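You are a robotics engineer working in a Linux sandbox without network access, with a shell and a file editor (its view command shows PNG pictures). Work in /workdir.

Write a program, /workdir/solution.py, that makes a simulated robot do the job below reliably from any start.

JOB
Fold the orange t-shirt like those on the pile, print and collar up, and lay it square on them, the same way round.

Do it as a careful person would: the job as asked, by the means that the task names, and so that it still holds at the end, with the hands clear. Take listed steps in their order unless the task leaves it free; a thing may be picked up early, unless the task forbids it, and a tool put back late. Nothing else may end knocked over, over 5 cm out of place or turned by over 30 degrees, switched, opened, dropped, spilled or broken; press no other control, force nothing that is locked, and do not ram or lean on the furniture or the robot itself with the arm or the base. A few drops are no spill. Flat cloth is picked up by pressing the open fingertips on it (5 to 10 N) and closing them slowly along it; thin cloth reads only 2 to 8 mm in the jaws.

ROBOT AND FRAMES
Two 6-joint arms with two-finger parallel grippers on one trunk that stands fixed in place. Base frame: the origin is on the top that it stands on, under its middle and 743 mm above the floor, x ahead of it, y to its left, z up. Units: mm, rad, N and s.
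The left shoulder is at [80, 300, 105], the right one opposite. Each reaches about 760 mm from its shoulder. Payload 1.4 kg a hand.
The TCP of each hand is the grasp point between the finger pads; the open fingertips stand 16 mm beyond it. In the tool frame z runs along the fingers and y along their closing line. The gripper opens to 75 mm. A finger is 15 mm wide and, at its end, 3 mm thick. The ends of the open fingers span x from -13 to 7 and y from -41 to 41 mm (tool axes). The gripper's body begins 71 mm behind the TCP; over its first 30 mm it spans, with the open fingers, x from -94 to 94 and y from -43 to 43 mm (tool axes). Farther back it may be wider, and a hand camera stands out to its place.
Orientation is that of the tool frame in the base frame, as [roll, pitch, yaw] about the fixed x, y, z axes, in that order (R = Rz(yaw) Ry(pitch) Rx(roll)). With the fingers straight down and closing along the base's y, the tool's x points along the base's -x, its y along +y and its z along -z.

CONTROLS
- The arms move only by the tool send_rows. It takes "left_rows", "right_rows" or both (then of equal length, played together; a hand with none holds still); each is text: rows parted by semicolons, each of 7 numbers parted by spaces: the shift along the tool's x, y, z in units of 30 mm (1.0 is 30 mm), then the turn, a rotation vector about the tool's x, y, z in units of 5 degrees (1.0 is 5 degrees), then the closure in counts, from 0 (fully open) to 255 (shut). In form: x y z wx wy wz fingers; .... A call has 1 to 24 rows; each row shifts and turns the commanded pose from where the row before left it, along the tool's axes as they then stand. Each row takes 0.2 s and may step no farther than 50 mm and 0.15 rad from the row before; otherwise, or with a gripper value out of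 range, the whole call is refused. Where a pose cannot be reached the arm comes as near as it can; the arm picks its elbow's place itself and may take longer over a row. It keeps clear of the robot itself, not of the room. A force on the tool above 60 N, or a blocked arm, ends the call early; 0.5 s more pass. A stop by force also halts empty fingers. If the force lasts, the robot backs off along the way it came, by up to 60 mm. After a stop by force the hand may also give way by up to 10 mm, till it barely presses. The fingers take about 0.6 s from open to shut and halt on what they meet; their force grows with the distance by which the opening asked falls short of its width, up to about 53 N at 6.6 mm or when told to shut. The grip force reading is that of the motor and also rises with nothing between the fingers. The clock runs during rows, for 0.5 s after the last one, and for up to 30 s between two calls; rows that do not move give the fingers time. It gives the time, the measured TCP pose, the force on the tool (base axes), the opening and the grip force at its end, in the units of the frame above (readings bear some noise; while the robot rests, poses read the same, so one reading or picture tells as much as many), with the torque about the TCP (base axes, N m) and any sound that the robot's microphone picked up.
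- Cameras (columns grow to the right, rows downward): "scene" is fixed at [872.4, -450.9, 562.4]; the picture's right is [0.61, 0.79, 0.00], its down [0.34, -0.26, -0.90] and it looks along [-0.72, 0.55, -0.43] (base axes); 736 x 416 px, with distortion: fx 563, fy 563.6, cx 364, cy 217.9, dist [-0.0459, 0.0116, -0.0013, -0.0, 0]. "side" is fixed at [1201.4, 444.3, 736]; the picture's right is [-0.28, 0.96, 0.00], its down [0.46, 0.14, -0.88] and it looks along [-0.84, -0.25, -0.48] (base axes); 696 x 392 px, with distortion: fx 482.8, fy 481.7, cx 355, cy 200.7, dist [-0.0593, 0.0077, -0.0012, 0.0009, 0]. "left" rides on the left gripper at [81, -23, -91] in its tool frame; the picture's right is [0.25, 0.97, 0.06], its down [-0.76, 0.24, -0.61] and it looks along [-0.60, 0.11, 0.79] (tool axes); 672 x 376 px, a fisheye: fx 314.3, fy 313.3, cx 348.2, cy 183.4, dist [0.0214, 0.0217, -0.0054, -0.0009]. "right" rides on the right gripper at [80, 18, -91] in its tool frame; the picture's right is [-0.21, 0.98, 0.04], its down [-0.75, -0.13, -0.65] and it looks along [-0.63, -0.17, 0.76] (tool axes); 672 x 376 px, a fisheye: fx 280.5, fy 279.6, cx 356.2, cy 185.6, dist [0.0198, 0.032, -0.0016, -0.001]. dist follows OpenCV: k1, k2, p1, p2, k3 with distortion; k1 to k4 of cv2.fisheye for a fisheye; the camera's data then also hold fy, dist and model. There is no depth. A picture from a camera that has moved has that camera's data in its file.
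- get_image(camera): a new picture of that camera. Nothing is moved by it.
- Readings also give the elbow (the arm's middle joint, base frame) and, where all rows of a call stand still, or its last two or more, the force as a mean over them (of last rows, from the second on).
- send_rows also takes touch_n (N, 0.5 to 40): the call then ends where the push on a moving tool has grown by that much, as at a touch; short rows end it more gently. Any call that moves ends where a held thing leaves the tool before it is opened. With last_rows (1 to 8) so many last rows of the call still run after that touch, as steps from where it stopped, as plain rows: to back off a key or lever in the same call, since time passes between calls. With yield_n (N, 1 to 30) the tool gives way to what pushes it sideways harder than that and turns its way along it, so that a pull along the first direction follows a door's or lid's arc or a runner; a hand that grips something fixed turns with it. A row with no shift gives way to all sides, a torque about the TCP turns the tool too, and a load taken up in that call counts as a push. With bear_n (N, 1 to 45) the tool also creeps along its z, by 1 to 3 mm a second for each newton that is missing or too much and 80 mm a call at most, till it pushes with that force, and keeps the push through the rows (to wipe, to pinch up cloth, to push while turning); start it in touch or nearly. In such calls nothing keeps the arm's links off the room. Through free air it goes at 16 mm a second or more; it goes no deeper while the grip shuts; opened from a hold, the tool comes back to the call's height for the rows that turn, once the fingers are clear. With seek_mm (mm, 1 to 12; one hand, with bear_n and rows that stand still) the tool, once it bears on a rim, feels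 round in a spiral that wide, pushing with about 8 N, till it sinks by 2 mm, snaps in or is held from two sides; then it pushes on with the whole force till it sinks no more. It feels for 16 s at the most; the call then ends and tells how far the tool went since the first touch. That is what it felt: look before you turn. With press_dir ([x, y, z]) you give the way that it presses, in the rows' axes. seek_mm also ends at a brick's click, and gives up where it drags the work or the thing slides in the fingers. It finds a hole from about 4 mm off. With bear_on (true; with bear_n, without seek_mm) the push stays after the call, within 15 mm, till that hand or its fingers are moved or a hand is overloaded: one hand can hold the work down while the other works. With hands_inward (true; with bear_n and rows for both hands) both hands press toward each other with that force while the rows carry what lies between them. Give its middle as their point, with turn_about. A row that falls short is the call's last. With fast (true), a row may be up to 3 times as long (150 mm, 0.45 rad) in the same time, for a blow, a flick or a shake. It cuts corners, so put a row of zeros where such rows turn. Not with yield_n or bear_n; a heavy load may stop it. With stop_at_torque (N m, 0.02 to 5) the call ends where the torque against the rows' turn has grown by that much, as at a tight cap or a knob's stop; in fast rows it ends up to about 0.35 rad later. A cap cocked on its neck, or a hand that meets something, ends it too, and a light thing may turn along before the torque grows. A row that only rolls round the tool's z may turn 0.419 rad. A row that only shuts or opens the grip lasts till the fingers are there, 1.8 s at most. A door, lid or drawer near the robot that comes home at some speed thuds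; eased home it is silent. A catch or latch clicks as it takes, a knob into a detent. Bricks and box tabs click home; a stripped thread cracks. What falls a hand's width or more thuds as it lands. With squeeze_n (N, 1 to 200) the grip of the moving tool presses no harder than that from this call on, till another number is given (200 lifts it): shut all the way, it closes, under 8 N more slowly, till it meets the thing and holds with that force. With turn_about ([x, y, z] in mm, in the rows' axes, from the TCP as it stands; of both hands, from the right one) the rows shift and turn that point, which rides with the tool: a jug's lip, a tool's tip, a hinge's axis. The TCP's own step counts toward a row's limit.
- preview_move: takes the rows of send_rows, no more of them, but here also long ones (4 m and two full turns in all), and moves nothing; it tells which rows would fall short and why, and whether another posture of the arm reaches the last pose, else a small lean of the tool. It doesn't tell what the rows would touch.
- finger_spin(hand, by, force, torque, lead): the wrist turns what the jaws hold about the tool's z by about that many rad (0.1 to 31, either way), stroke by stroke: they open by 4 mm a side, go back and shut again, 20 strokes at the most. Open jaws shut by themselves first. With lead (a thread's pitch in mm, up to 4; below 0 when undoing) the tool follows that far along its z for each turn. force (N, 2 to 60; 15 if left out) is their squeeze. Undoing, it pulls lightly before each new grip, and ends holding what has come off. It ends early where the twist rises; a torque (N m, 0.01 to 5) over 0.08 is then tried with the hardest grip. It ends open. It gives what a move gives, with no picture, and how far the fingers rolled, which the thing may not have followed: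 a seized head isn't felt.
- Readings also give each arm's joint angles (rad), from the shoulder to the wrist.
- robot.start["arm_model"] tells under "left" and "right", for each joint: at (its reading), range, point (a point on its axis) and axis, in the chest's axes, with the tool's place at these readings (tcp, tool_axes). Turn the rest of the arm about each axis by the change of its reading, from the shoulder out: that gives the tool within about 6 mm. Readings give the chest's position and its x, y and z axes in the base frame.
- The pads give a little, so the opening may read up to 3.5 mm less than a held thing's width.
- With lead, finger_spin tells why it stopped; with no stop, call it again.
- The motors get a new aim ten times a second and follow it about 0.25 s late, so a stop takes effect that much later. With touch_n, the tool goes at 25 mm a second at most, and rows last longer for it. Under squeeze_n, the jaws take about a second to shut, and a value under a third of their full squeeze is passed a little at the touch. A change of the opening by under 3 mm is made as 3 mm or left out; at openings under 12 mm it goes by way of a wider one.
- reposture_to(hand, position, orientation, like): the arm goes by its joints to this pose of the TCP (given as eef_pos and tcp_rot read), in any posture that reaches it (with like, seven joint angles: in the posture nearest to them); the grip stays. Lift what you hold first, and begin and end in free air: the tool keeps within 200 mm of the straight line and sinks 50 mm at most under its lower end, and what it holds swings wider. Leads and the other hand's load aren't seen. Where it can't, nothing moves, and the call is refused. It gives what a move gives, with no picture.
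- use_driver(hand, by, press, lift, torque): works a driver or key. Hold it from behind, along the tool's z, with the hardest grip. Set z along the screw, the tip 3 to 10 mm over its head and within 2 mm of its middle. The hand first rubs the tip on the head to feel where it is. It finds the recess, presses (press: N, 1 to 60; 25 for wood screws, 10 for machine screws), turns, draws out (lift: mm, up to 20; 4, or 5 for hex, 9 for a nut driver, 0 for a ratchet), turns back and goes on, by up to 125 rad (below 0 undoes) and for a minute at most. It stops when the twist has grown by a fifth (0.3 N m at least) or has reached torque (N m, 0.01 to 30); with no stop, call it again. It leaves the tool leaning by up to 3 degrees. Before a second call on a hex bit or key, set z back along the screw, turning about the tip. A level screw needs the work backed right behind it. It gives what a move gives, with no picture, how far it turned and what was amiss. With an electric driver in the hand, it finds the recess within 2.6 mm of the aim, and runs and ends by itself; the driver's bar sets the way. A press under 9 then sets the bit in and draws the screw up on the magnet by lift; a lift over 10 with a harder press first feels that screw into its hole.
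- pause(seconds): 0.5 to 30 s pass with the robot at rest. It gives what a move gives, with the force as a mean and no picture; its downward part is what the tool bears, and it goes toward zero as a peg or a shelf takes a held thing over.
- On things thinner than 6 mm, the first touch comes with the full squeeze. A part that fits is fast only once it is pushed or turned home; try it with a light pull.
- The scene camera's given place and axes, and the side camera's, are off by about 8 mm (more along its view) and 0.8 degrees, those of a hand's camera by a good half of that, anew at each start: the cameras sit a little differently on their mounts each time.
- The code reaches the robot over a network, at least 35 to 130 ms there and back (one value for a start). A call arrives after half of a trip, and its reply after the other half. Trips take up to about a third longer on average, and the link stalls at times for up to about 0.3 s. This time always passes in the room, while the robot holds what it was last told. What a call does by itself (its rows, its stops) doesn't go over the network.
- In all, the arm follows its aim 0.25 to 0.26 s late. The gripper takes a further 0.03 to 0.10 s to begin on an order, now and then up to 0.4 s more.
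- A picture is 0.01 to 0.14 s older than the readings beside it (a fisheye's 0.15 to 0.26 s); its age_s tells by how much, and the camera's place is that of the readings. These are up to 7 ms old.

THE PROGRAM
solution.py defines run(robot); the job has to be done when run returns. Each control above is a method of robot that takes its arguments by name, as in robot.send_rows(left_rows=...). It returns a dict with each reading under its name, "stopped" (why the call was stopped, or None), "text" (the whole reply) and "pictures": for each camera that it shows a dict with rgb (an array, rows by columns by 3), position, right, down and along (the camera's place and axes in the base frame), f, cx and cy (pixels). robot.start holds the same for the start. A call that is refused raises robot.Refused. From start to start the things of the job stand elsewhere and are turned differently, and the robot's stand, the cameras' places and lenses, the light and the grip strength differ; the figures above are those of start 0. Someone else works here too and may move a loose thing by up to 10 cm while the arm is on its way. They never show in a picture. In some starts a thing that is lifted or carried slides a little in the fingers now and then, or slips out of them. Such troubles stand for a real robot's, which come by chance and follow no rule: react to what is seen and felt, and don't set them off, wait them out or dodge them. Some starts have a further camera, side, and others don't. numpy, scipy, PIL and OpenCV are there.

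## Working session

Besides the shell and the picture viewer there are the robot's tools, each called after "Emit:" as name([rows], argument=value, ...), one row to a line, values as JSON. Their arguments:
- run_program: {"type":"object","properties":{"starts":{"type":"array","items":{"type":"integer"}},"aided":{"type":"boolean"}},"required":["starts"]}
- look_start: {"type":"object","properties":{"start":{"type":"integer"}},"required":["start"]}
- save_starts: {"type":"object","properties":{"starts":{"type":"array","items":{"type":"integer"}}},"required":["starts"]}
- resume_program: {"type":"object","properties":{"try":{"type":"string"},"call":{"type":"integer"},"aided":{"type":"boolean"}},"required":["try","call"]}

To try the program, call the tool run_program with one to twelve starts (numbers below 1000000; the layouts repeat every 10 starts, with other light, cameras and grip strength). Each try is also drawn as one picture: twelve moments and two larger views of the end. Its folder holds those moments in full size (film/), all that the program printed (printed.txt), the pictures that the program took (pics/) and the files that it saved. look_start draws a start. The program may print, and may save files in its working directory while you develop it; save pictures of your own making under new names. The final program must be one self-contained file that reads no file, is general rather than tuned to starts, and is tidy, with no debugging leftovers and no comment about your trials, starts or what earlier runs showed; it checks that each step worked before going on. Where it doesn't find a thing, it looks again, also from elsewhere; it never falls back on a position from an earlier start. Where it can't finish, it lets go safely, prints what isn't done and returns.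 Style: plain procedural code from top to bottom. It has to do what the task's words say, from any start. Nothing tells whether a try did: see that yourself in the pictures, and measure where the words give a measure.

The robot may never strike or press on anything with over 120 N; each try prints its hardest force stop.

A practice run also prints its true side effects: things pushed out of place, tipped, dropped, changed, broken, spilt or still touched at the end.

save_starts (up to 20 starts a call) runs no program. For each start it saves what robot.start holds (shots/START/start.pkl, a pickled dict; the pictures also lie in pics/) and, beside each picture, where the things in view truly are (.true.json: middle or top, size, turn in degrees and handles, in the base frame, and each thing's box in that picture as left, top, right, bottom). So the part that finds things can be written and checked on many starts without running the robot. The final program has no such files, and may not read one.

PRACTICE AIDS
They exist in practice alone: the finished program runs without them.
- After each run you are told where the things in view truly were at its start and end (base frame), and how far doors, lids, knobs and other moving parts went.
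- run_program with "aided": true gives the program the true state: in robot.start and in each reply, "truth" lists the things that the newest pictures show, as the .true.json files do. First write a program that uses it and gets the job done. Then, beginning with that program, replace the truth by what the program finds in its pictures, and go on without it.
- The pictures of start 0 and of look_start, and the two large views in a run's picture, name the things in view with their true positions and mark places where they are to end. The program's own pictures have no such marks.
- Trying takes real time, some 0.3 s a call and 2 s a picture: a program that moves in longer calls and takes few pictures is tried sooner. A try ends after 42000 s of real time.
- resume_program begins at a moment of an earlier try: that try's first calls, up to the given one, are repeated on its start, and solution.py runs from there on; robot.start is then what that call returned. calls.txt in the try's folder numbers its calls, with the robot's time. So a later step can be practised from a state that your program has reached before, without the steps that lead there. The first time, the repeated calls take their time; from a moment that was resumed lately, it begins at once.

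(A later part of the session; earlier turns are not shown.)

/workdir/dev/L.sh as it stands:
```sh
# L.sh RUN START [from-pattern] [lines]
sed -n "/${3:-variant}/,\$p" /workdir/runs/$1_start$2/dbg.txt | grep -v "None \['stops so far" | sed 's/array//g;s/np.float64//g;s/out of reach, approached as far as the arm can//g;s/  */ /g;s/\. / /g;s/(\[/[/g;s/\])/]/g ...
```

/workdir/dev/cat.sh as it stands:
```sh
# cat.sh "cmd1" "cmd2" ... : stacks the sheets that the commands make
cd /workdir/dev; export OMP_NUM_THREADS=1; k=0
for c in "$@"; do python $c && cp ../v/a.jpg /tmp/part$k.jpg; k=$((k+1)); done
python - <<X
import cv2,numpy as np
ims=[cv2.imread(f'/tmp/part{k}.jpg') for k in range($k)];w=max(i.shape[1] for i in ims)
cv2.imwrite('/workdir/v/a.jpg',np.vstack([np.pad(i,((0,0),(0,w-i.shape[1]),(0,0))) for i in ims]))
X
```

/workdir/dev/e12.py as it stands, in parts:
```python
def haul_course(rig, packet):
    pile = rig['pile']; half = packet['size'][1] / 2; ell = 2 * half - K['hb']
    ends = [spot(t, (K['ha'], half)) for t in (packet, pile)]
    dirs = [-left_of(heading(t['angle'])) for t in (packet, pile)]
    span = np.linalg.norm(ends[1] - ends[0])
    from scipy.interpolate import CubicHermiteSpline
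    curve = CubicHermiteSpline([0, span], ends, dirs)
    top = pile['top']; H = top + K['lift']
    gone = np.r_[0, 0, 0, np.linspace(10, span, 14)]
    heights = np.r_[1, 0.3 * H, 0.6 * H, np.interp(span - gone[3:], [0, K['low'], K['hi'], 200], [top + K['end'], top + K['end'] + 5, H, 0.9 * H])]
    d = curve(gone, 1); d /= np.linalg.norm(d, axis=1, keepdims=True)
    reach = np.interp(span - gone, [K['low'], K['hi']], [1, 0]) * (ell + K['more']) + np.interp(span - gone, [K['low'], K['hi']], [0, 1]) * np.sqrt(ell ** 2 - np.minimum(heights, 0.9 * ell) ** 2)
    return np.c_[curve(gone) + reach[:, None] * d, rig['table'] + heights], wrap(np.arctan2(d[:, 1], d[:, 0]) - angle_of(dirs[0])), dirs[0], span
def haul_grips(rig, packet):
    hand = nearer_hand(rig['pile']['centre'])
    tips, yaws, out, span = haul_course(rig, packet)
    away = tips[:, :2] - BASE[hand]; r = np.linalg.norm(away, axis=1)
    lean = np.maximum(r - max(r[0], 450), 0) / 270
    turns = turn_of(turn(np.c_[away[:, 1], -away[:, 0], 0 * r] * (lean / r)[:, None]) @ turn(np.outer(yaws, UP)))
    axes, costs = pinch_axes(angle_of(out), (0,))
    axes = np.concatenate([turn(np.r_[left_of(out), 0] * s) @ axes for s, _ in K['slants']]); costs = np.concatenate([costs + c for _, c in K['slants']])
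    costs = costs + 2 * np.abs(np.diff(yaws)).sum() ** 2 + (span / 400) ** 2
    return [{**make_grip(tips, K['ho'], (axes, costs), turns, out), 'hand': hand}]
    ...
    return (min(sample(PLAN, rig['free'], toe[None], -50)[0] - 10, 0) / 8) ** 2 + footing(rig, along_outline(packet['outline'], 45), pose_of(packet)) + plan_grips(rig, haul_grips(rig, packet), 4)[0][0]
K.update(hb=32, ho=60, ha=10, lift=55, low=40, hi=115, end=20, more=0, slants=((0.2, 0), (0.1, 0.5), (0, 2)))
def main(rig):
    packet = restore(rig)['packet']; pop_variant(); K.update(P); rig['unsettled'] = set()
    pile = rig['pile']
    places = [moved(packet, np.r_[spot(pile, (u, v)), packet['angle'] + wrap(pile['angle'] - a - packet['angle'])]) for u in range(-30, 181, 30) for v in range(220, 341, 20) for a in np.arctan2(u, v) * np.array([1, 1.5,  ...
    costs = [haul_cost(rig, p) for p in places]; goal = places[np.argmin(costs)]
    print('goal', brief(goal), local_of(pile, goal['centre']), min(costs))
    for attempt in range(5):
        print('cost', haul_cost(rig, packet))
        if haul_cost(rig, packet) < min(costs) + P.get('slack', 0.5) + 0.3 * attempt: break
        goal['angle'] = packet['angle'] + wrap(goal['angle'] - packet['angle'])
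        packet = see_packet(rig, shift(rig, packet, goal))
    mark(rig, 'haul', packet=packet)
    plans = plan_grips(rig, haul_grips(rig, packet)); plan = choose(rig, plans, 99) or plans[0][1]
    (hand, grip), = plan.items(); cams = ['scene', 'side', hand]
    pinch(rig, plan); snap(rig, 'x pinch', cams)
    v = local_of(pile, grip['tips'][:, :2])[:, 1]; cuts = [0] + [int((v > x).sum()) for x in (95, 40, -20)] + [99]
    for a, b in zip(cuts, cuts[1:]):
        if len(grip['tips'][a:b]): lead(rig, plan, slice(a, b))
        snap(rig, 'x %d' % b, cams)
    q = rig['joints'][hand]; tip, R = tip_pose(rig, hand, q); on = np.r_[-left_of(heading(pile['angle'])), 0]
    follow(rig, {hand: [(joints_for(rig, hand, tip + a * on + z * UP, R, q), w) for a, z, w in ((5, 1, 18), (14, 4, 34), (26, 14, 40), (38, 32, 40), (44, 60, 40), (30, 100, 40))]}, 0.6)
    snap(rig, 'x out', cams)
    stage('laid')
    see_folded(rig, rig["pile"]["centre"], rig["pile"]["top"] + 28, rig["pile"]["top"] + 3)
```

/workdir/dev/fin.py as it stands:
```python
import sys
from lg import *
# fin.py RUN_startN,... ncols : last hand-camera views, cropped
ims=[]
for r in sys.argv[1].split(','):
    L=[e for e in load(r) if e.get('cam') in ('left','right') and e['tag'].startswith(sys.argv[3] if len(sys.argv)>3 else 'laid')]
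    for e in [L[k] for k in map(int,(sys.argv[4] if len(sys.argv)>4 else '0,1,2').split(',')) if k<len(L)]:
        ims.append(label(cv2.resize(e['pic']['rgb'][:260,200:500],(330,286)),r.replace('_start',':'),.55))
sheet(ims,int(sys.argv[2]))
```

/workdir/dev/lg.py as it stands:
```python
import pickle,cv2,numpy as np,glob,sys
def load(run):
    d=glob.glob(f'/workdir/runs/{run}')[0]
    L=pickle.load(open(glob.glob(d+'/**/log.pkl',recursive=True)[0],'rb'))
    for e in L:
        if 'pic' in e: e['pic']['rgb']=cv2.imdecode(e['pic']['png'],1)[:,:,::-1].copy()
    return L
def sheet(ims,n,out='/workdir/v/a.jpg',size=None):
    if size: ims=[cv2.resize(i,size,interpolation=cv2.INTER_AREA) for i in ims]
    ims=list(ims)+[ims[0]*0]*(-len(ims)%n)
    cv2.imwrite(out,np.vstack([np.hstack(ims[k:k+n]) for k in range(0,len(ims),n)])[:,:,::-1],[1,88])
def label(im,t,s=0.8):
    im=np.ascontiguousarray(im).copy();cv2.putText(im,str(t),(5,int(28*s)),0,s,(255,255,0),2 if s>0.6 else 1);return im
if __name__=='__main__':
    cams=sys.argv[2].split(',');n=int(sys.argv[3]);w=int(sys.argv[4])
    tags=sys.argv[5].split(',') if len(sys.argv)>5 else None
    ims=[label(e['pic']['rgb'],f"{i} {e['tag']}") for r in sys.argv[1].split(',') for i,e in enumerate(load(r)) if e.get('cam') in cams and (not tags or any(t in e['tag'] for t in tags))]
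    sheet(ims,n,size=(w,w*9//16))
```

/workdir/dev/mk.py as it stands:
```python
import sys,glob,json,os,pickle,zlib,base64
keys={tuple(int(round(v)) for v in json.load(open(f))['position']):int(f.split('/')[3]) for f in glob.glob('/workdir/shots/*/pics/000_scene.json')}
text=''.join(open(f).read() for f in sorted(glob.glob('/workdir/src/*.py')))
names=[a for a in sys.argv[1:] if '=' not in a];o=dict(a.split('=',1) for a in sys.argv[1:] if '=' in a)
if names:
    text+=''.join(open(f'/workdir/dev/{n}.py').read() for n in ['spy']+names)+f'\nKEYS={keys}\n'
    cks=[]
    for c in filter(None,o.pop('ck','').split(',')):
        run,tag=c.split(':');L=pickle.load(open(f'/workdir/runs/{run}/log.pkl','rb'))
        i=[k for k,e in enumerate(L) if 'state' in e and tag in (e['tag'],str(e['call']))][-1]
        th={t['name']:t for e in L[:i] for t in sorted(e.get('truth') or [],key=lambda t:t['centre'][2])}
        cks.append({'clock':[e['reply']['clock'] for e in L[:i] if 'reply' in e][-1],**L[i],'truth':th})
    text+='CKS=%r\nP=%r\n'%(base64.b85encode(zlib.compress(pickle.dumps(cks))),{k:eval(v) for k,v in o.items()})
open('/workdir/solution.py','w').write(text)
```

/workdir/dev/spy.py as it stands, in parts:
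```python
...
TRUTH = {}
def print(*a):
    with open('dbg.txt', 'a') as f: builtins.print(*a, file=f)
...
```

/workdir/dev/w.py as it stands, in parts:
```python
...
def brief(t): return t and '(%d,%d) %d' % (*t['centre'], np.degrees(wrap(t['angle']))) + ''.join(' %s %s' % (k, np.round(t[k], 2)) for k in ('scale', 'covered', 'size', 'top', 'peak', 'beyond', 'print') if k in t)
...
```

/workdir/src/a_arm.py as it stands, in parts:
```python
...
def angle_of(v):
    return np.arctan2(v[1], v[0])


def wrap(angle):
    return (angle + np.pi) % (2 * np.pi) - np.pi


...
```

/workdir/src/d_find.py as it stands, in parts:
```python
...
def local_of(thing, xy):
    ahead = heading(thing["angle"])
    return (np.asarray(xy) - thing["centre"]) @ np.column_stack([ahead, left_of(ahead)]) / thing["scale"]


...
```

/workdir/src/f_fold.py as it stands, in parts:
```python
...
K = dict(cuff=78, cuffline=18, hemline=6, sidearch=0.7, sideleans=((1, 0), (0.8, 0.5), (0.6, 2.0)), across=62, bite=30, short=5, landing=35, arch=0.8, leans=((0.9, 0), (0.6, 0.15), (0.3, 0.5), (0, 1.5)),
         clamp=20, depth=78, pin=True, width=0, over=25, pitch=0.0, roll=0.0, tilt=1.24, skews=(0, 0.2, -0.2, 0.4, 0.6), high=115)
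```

Emit:
resume_program(try="020_start21", call=208, aided=true)

```text
start 21: the program ran to its end; ended at 361 s after 55 calls; force stops 0; side effects: none; picture: runs/035_start21/film.png
truly, at the start (base frame, mm): orange club t-shirt middle [317.0, 246.0, -3.0], its own corners (two of the hem, then the upper outer ends) [[100.0, 114.0, -4.0], [126.0, 414.0, -3.0], [438.0, 466.0, -2.0], [398.0, 7.0, -2.0]], the middle of its top edge [497.0, 230.0, -4.0], 100% lying open; folded club t-shirt middle [428.0, 577.0, 35.0]; folded club t-shirt middle [425.0, 574.0, 16.0]; shirt board middle [425.0, 575.0, 0.0], turned 84.0 degrees; shirt basket middle [119.0, 616.0, 27.0], turned 87.0 degrees
truly, at the end (base frame, mm): orange club t-shirt middle [424.0, 550.0, 46.0], its own corners (two of the hem, then the upper outer ends) [[315.0, 523.0, 27.0], [348.0, 616.0, 59.0], [409.0, 525.0, 52.0], [434.0, 560.0, 52.0]], the middle of its top edge [328.0, 571.0, 52.0], 28% lying open; folded club t-shirt middle [432.0, 612.0, 36.0]; folded club t-shirt middle [428.0, 604.0, 16.0]; shirt board middle [425.0, 575.0, 0.0], turned 84.0 degrees; shirt basket middle [119.0, 616.0, 27.0], turned 87.0 degrees
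```

```bash
cd /workdir/dev && bash -f cat.sh "fin.py 034_start28,035_start21 6 laid" "crop.py 034:28 x* 6 330 scene 200" "crop.py 034:28 x* 6 330 side 200" "crop.py 035:21 x* 6 330 side 200" "crop.py 035:21 x* 6 330 left 200"; W=170 bash L.sh 035 21 variant 40 | tail -22
```

```text
variant {}
goal (421,236) -174 scale 1.0 size [192.53 191.01] top 24.94 peak 37.11 beyond 4.44 print 2763.0 [-30 340.] 1.8954497865620967
cost 36.80345269239117
choose 0.0 limit 4.0 [(0.0)], {'left': ([453., 59.], [1., 0., 0.], [ 0., 0., -1.])})
slide None
== slid seen call 17 clock 327.7 real 114
 (429,254) 161 scale 1.0 size [192.38 186.81] top 22.62 peak 34.57 beyond 8.12 print 2972.25
cost 2.357110311553944
CHECKPOINT haul 18
choose 2.4 limit 99.0 [(2.4)], {'left': ([440., 316.], [ 0.32, 0.94, -0.1 ], [-0.03, -0.09, -1 ])})
== pinch True call 23 clock 343.6 real 204
 left [442.8 323.5 -6.7] off [ 3.5 6.2 18.7] q [0.07 0.68 1.35 1.14 0.11 0.36] F [1.6, 1.0, 7.9] w 6.2
== lead True call 27 clock 346.8 real 233
 left [396.5 478.5 102.3] off [-1.6 -0.2 0.5] q [0.5 0.6 1.04 1.49 0.11 0.4 ] F [-2.9, -1.9, -1.2] w 6.0
== lead True call 31 clock 347.8 real 245
 left [394.3 515.9 94.9] off [-2.5 -3.7 1 ] q [0.57 0.65 0.98 1.48 0.11 0.49] F [-2.5, -2.4, -1.8] w 6.0
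== lead True call 35 clock 349.0 real 263
 left [399.1 584.7 77.2] off [-2.1 -6.4 2.1] q [0.68 0.82 0.76 1.49 0.1 0.65] F [-3.3, -4.0, -1.3] w 6.0
== lead True call 39 clock 350.1 real 279
 left [412.9 632.6 69.5] off [-3.8 -7.3 2.3] q [0.73 0.94 0.56 1.48 0.1 0.78] F [-3.0, -2.9, -1.2] w 6.0
== laid seen call 55 clock 361.1 real 306
 (417,585) 89 scale 1.0 size [161.25 181.67] top 79.34 peak 95.42 beyond 46.1 print 2245.5
```

View /workdir/v/a.jpg

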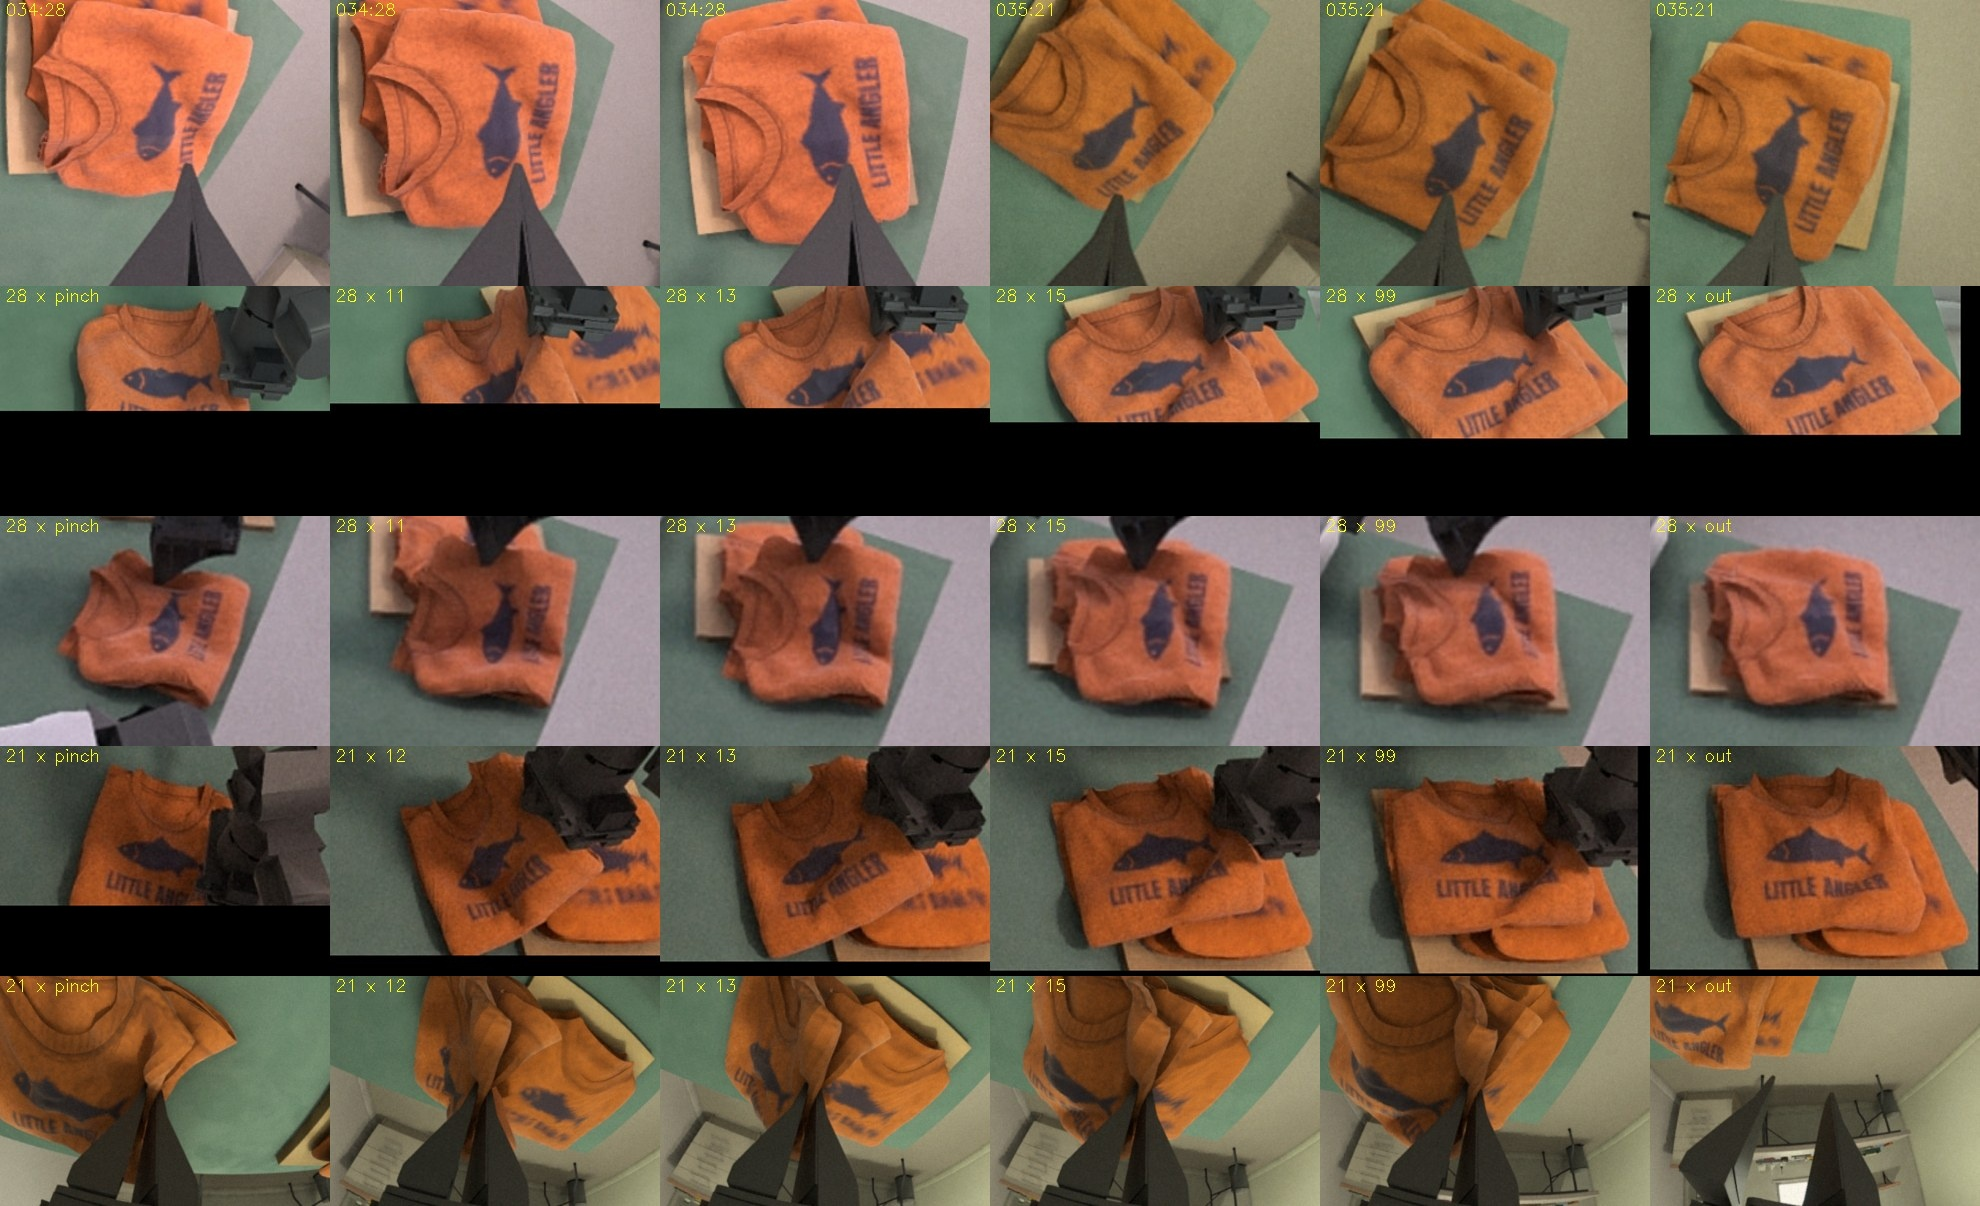

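```bash
cd /workdir/dev && python - <<'E'
s=open('e12.py').read()
a=s.index("    top = pile['top']; H");b=s.index("def haul_grips")
s=s[:a]+'''    top = pile['top']; S = K['slope']
    gone = np.r_[0, 5, 20, np.linspace(50, span - 60, 6), span - 30, span - 6, span - 4, span - 2, span, span]
    slope = np.r_[0, 0.35 * S, 0.7 * S, [S] * 8, 0.75 * S, 0.5 * S, 0.25, K['end'] / ell]
    rise = np.interp(span - gone, [6, 60], [top, 0])
    d = curve(gone, 1); d /= np.linalg.norm(d, axis=1, keepdims=True)
    reach = ell * np.cos(slope) + K['more'] * np.minimum(gone / 50, 1)
    return np.c_[curve(gone) + reach[:, None] * d, rig['table'] + 1 + rise + ell * np.sin(slope)], wrap(np.arctan2(d[:, 1], d[:, 0]) - angle_of(dirs[0])), dirs[0], span
'''+s[b:]
s=s.replace("lean = np.maximum(r - max(r[0], 450), 0) / 270","lean = np.maximum(r - 430, 0) / 290 + np.maximum(tips[:, 2] - 50, 0) / 450; lean[0] = 0")
s=s.replace("lift=55, low=40, hi=115, end=20, more=0","slope=0.85, end=22, more=18")
s=s.replace("v = local_of(pile, grip['tips'][:, :2])[:, 1]; cuts = [0] + [int((v > x).sum()) for x in (95, 40, -20)] + [99]","cuts = [0, 9, 11, 13, 99]")
s+='''
    t = TRUTH['orange club t-shirt']; print('truth', {k: v for k, v in t.items() if k != 'box'}, 'pile', brief(pile))
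'''
open('e12.py','w').write(s)
E
printf '\n\n\n\n' > queue.txt; grep CHECKPOINT ../runs/034_start28/dbg.txt
python mk.py w e12 ck=034_start28:haul,020_start21:packet,020_start18:packet,020_start14:packet,020_start24:packet,020_start12:packet
```

```text
CHECKPOINT haul 18
```

Emit:
resume_program(try="020_start24", call=223, aided=true)

```text
start 24: the program ran to its end; ended at 442 s after 92 calls; force stops 0; side effects: none; picture: runs/036_start24/film.png
truly, at the start (base frame, mm): orange club t-shirt middle [327.0, -59.0, -1.0], its own corners (two of the hem, then the upper outer ends) [[504.0, -242.0, -1.0], [205.0, -282.0, -1.0], [86.0, 11.0, 0.0], [542.0, 72.0, 0.0]], the middle of its top edge [304.0, 120.0, -1.0], 100% lying open; shirt basket middle [671.0, 164.0, 30.0], turned 9.0 degrees; folded club t-shirt middle [671.0, -139.0, 38.0]; folded club t-shirt middle [666.0, -138.0, 19.0]; shirt board middle [667.0, -137.0, 3.0], turned 31.0 degrees
truly, at the end (base frame, mm): orange club t-shirt middle [686.0, -150.0, 67.0], its own corners (two of the hem, then the upper outer ends) [[582.0, -108.0, 72.0], [671.0, -54.0, 60.0], [698.0, -150.0, 73.0], [669.0, -123.0, 78.0]], the middle of its top edge [630.0, -79.0, 75.0], 27% lying open; folded club t-shirt middle [684.0, -130.0, 46.0]; folded club t-shirt middle [667.0, -138.0, 18.0]; shirt board middle [667.0, -137.0, 3.0], turned 31.0 degrees; shirt basket middle [671.0, 164.0, 30.0], turned 9.0 degrees
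```

Emit:
resume_program(try="020_start21", call=208, aided=true)

```text
start 21: the program ran to its end; ended at 362 s after 55 calls; force stops 0; side effects: none; picture: runs/037_start21/film.png
truly, at the start (base frame, mm): orange club t-shirt middle [317.0, 246.0, -3.0], its own corners (two of the hem, then the upper outer ends) [[100.0, 114.0, -4.0], [126.0, 414.0, -3.0], [438.0, 466.0, -2.0], [398.0, 7.0, -2.0]], the middle of its top edge [497.0, 230.0, -4.0], 100% lying open; folded club t-shirt middle [428.0, 577.0, 35.0]; folded club t-shirt middle [425.0, 574.0, 16.0]; shirt board middle [425.0, 575.0, 0.0], turned 84.0 degrees; shirt basket middle [119.0, 616.0, 27.0], turned 87.0 degrees
truly, at the end (base frame, mm): orange club t-shirt middle [440.0, 586.0, 57.0], its own corners (two of the hem, then the upper outer ends) [[340.0, 527.0, 61.0], [352.0, 633.0, 55.0], [435.0, 559.0, 55.0], [444.0, 606.0, 50.0]], the middle of its top edge [345.0, 582.0, 54.0], 30% lying open; folded club t-shirt middle [429.0, 579.0, 35.0]; folded club t-shirt middle [425.0, 574.0, 16.0]; shirt board middle [425.0, 575.0, 0.0], turned 84.0 degrees; shirt basket middle [119.0, 616.0, 27.0], turned 87.0 degrees
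```

Emit:
resume_program(try="020_start18", call=209, aided=true)

```text
start 18: the program ran to its end; ended at 371 s after 70 calls; force stops 0; side effects: none; picture: runs/038_start18/film.png
truly, at the start (base frame, mm): orange club t-shirt middle [321.0, 184.0, -6.0], its own corners (two of the hem, then the upper outer ends) [[575.0, 197.0, -6.0], [409.0, -55.0, -6.0], [109.0, 47.0, -5.0], [363.0, 432.0, -5.0]], the middle of its top edge [170.0, 283.0, -6.0], 100% lying open; folded club t-shirt middle [587.0, 413.0, 33.0]; folded club t-shirt middle [583.0, 410.0, 14.0]; shirt board middle [583.0, 411.0, -2.0], turned 81.0 degrees; shirt basket middle [332.0, 605.0, 25.0], turned 64.0 degrees
truly, at the end (base frame, mm): orange club t-shirt middle [612.0, 399.0, 60.0], its own corners (two of the hem, then the upper outer ends) [[511.0, 351.0, 68.0], [525.0, 428.0, 62.0], [586.0, 403.0, 70.0], [650.0, 391.0, 81.0]], the middle of its top edge [523.0, 376.0, 76.0], 24% lying open; folded club t-shirt middle [589.0, 425.0, 39.0]; folded club t-shirt middle [584.0, 411.0, 13.0]; shirt board middle [583.0, 411.0, -2.0], turned 81.0 degrees; shirt basket middle [332.0, 605.0, 25.0], turned 64.0 degrees
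```

```bash
cd /workdir/dev && bash -f cat.sh "fin.py 036_start24,037_start21,038_start18 6 laid 0,2" "crop.py 036:24 x* 6 330 scene 200" "crop.py 037:21 x* 6 330 side 200" "crop.py 038:18 x* 6 330 scene 200"; for r in "036 24" "037 21" "038 18"; do W=400 bash L.sh $r variant 60 | grep -A1 "goal\|pinch\|laid seen\|truth\|NOTE\|CHECK" | grep -v "^--"; done
```

```text
goal (386,-219) 95 scale 1.0 size [196.99 195.73] top 29.6 peak 37.27 beyond 2.59 print 3363.75 [ 90 280.] 1.9757464021030056
cost 10.05776447856885
CHECKPOINT haul 56
choose 2.1 limit 99.0 None
== pinch True call 60 clock 419.9 real 838
 right [ 458.9 -197.5 3 ] off [10 5.9 20.9] q [ 0.15 0.75 1.23 1.3 -0.01 1.56] F [2.0, -0.1, 8.8] w 4.4
== laid seen call 92 clock 441.3 real 1025
 (684,-144) 120 scale 1.0 size [216.71 193.45] top 92.38 peak 107.66 beyond 13.52 print 2292.75
truth {'name': 'orange club t-shirt', 'centre': [686.0, -150.0, 67.0], 'corners': [[675.0, -255.0, 28.0], [804.0, -175.0, 66.0], [705.0, -27.0, 54.0], [575.0, -104.0, 32.0]], 'top_z': 101.0, 'own_corners': [[582.0, -108.0, 72.0], [671.0, -54.0, 60.0], [698.0, -150.0, 73.0], [669.0, -123.0, 78.0]], 'lies_open': 0.27, 'neck': [630.0, -79.0, 75.0]} pile (670,-144) 122 scale 1.0 size [208.85 177.66] t
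goal (395,279) 175 scale 1.0 size [192.53 191.01] top 24.94 peak 37.11 beyond 4.44 print 2763.0 [ -0 300.] 1.2052833723783227
cost 31.545419226186944
CHECKPOINT haul 18
choose 1.4 limit 99.0 [(1.4)], {'left': ([423., 354.], [ 0.44, 0.88, -0.2 ], [-0.09, -0.18, -0.98])})
== pinch True call 23 clock 344.1 real 211
 left [430.5 362.9 -6.7] off [ 4.5 6.6 16.3] q [0.19 0.69 1.33 1.2 0.18 0.62] F [1.0, 1.5, 7.8] w 6.5
== laid seen call 55 clock 361.7 real 315
 (426,582) 178 scale 1.0 size [197.2 202.01] top 75.03 peak 83.19 beyond 11.04 print 2830.5
truth {'name': 'orange club t-shirt', 'centre': [440.0, 586.0, 57.0], 'corners': [[526.0, 497.0, 59.0], [510.0, 682.0, 51.0], [349.0, 679.0, 38.0], [337.0, 490.0, 53.0]], 'top_z': 85.0, 'own_corners': [[340.0, 527.0, 61.0], [352.0, 633.0, 55.0], [435.0, 559.0, 55.0], [444.0, 606.0, 50.0]], 'lies_open': 0.3, 'neck': [345.0, 582.0, 54.0]} pile (421,577) 175 scale 1.0 size [193.54 175.99] top 52.06 p
goal (449,94) 149 scale 1.0 size [194.46 186.22] top 29.93 peak 42.68 beyond 5.05 print 2553.75 [ 90 340.] 1.536616812768751
cost 176.97734477123666
CHECKPOINT haul 34
choose 1.5 limit 99.0 None
== pinch True call 38 clock 352.0 real 770
 left [478 156.4 5.6] off [ 4.7 3.9 22.5] q [-0.29 0.96 0.87 1.33 0.18 0.25] F [0.5, 1.6, 7.9] w 6.2
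== laid seen call 70 clock 371.4 real 910
 (594,412) 172 scale 1.0 size [183.33 169.31] top 89.34 peak 103.16 beyond 35.32 print 630.0
truth {'name': 'orange club t-shirt', 'centre': [612.0, 399.0, 60.0], 'corners': [[682.0, 322.0, 39.0], [686.0, 478.0, 46.0], [526.0, 475.0, 69.0], [508.0, 347.0, 37.0]], 'top_z': 95.0, 'own_corners': [[511.0, 351.0, 68.0], [525.0, 428.0, 62.0], [586.0, 403.0, 70.0], [650.0, 391.0, 81.0]], 'lies_open': 0.24, 'neck': [523.0, 376.0, 76.0]} pile (586,418) 171 scale 1.0 size [195.67 171.88] top 56.63 
```

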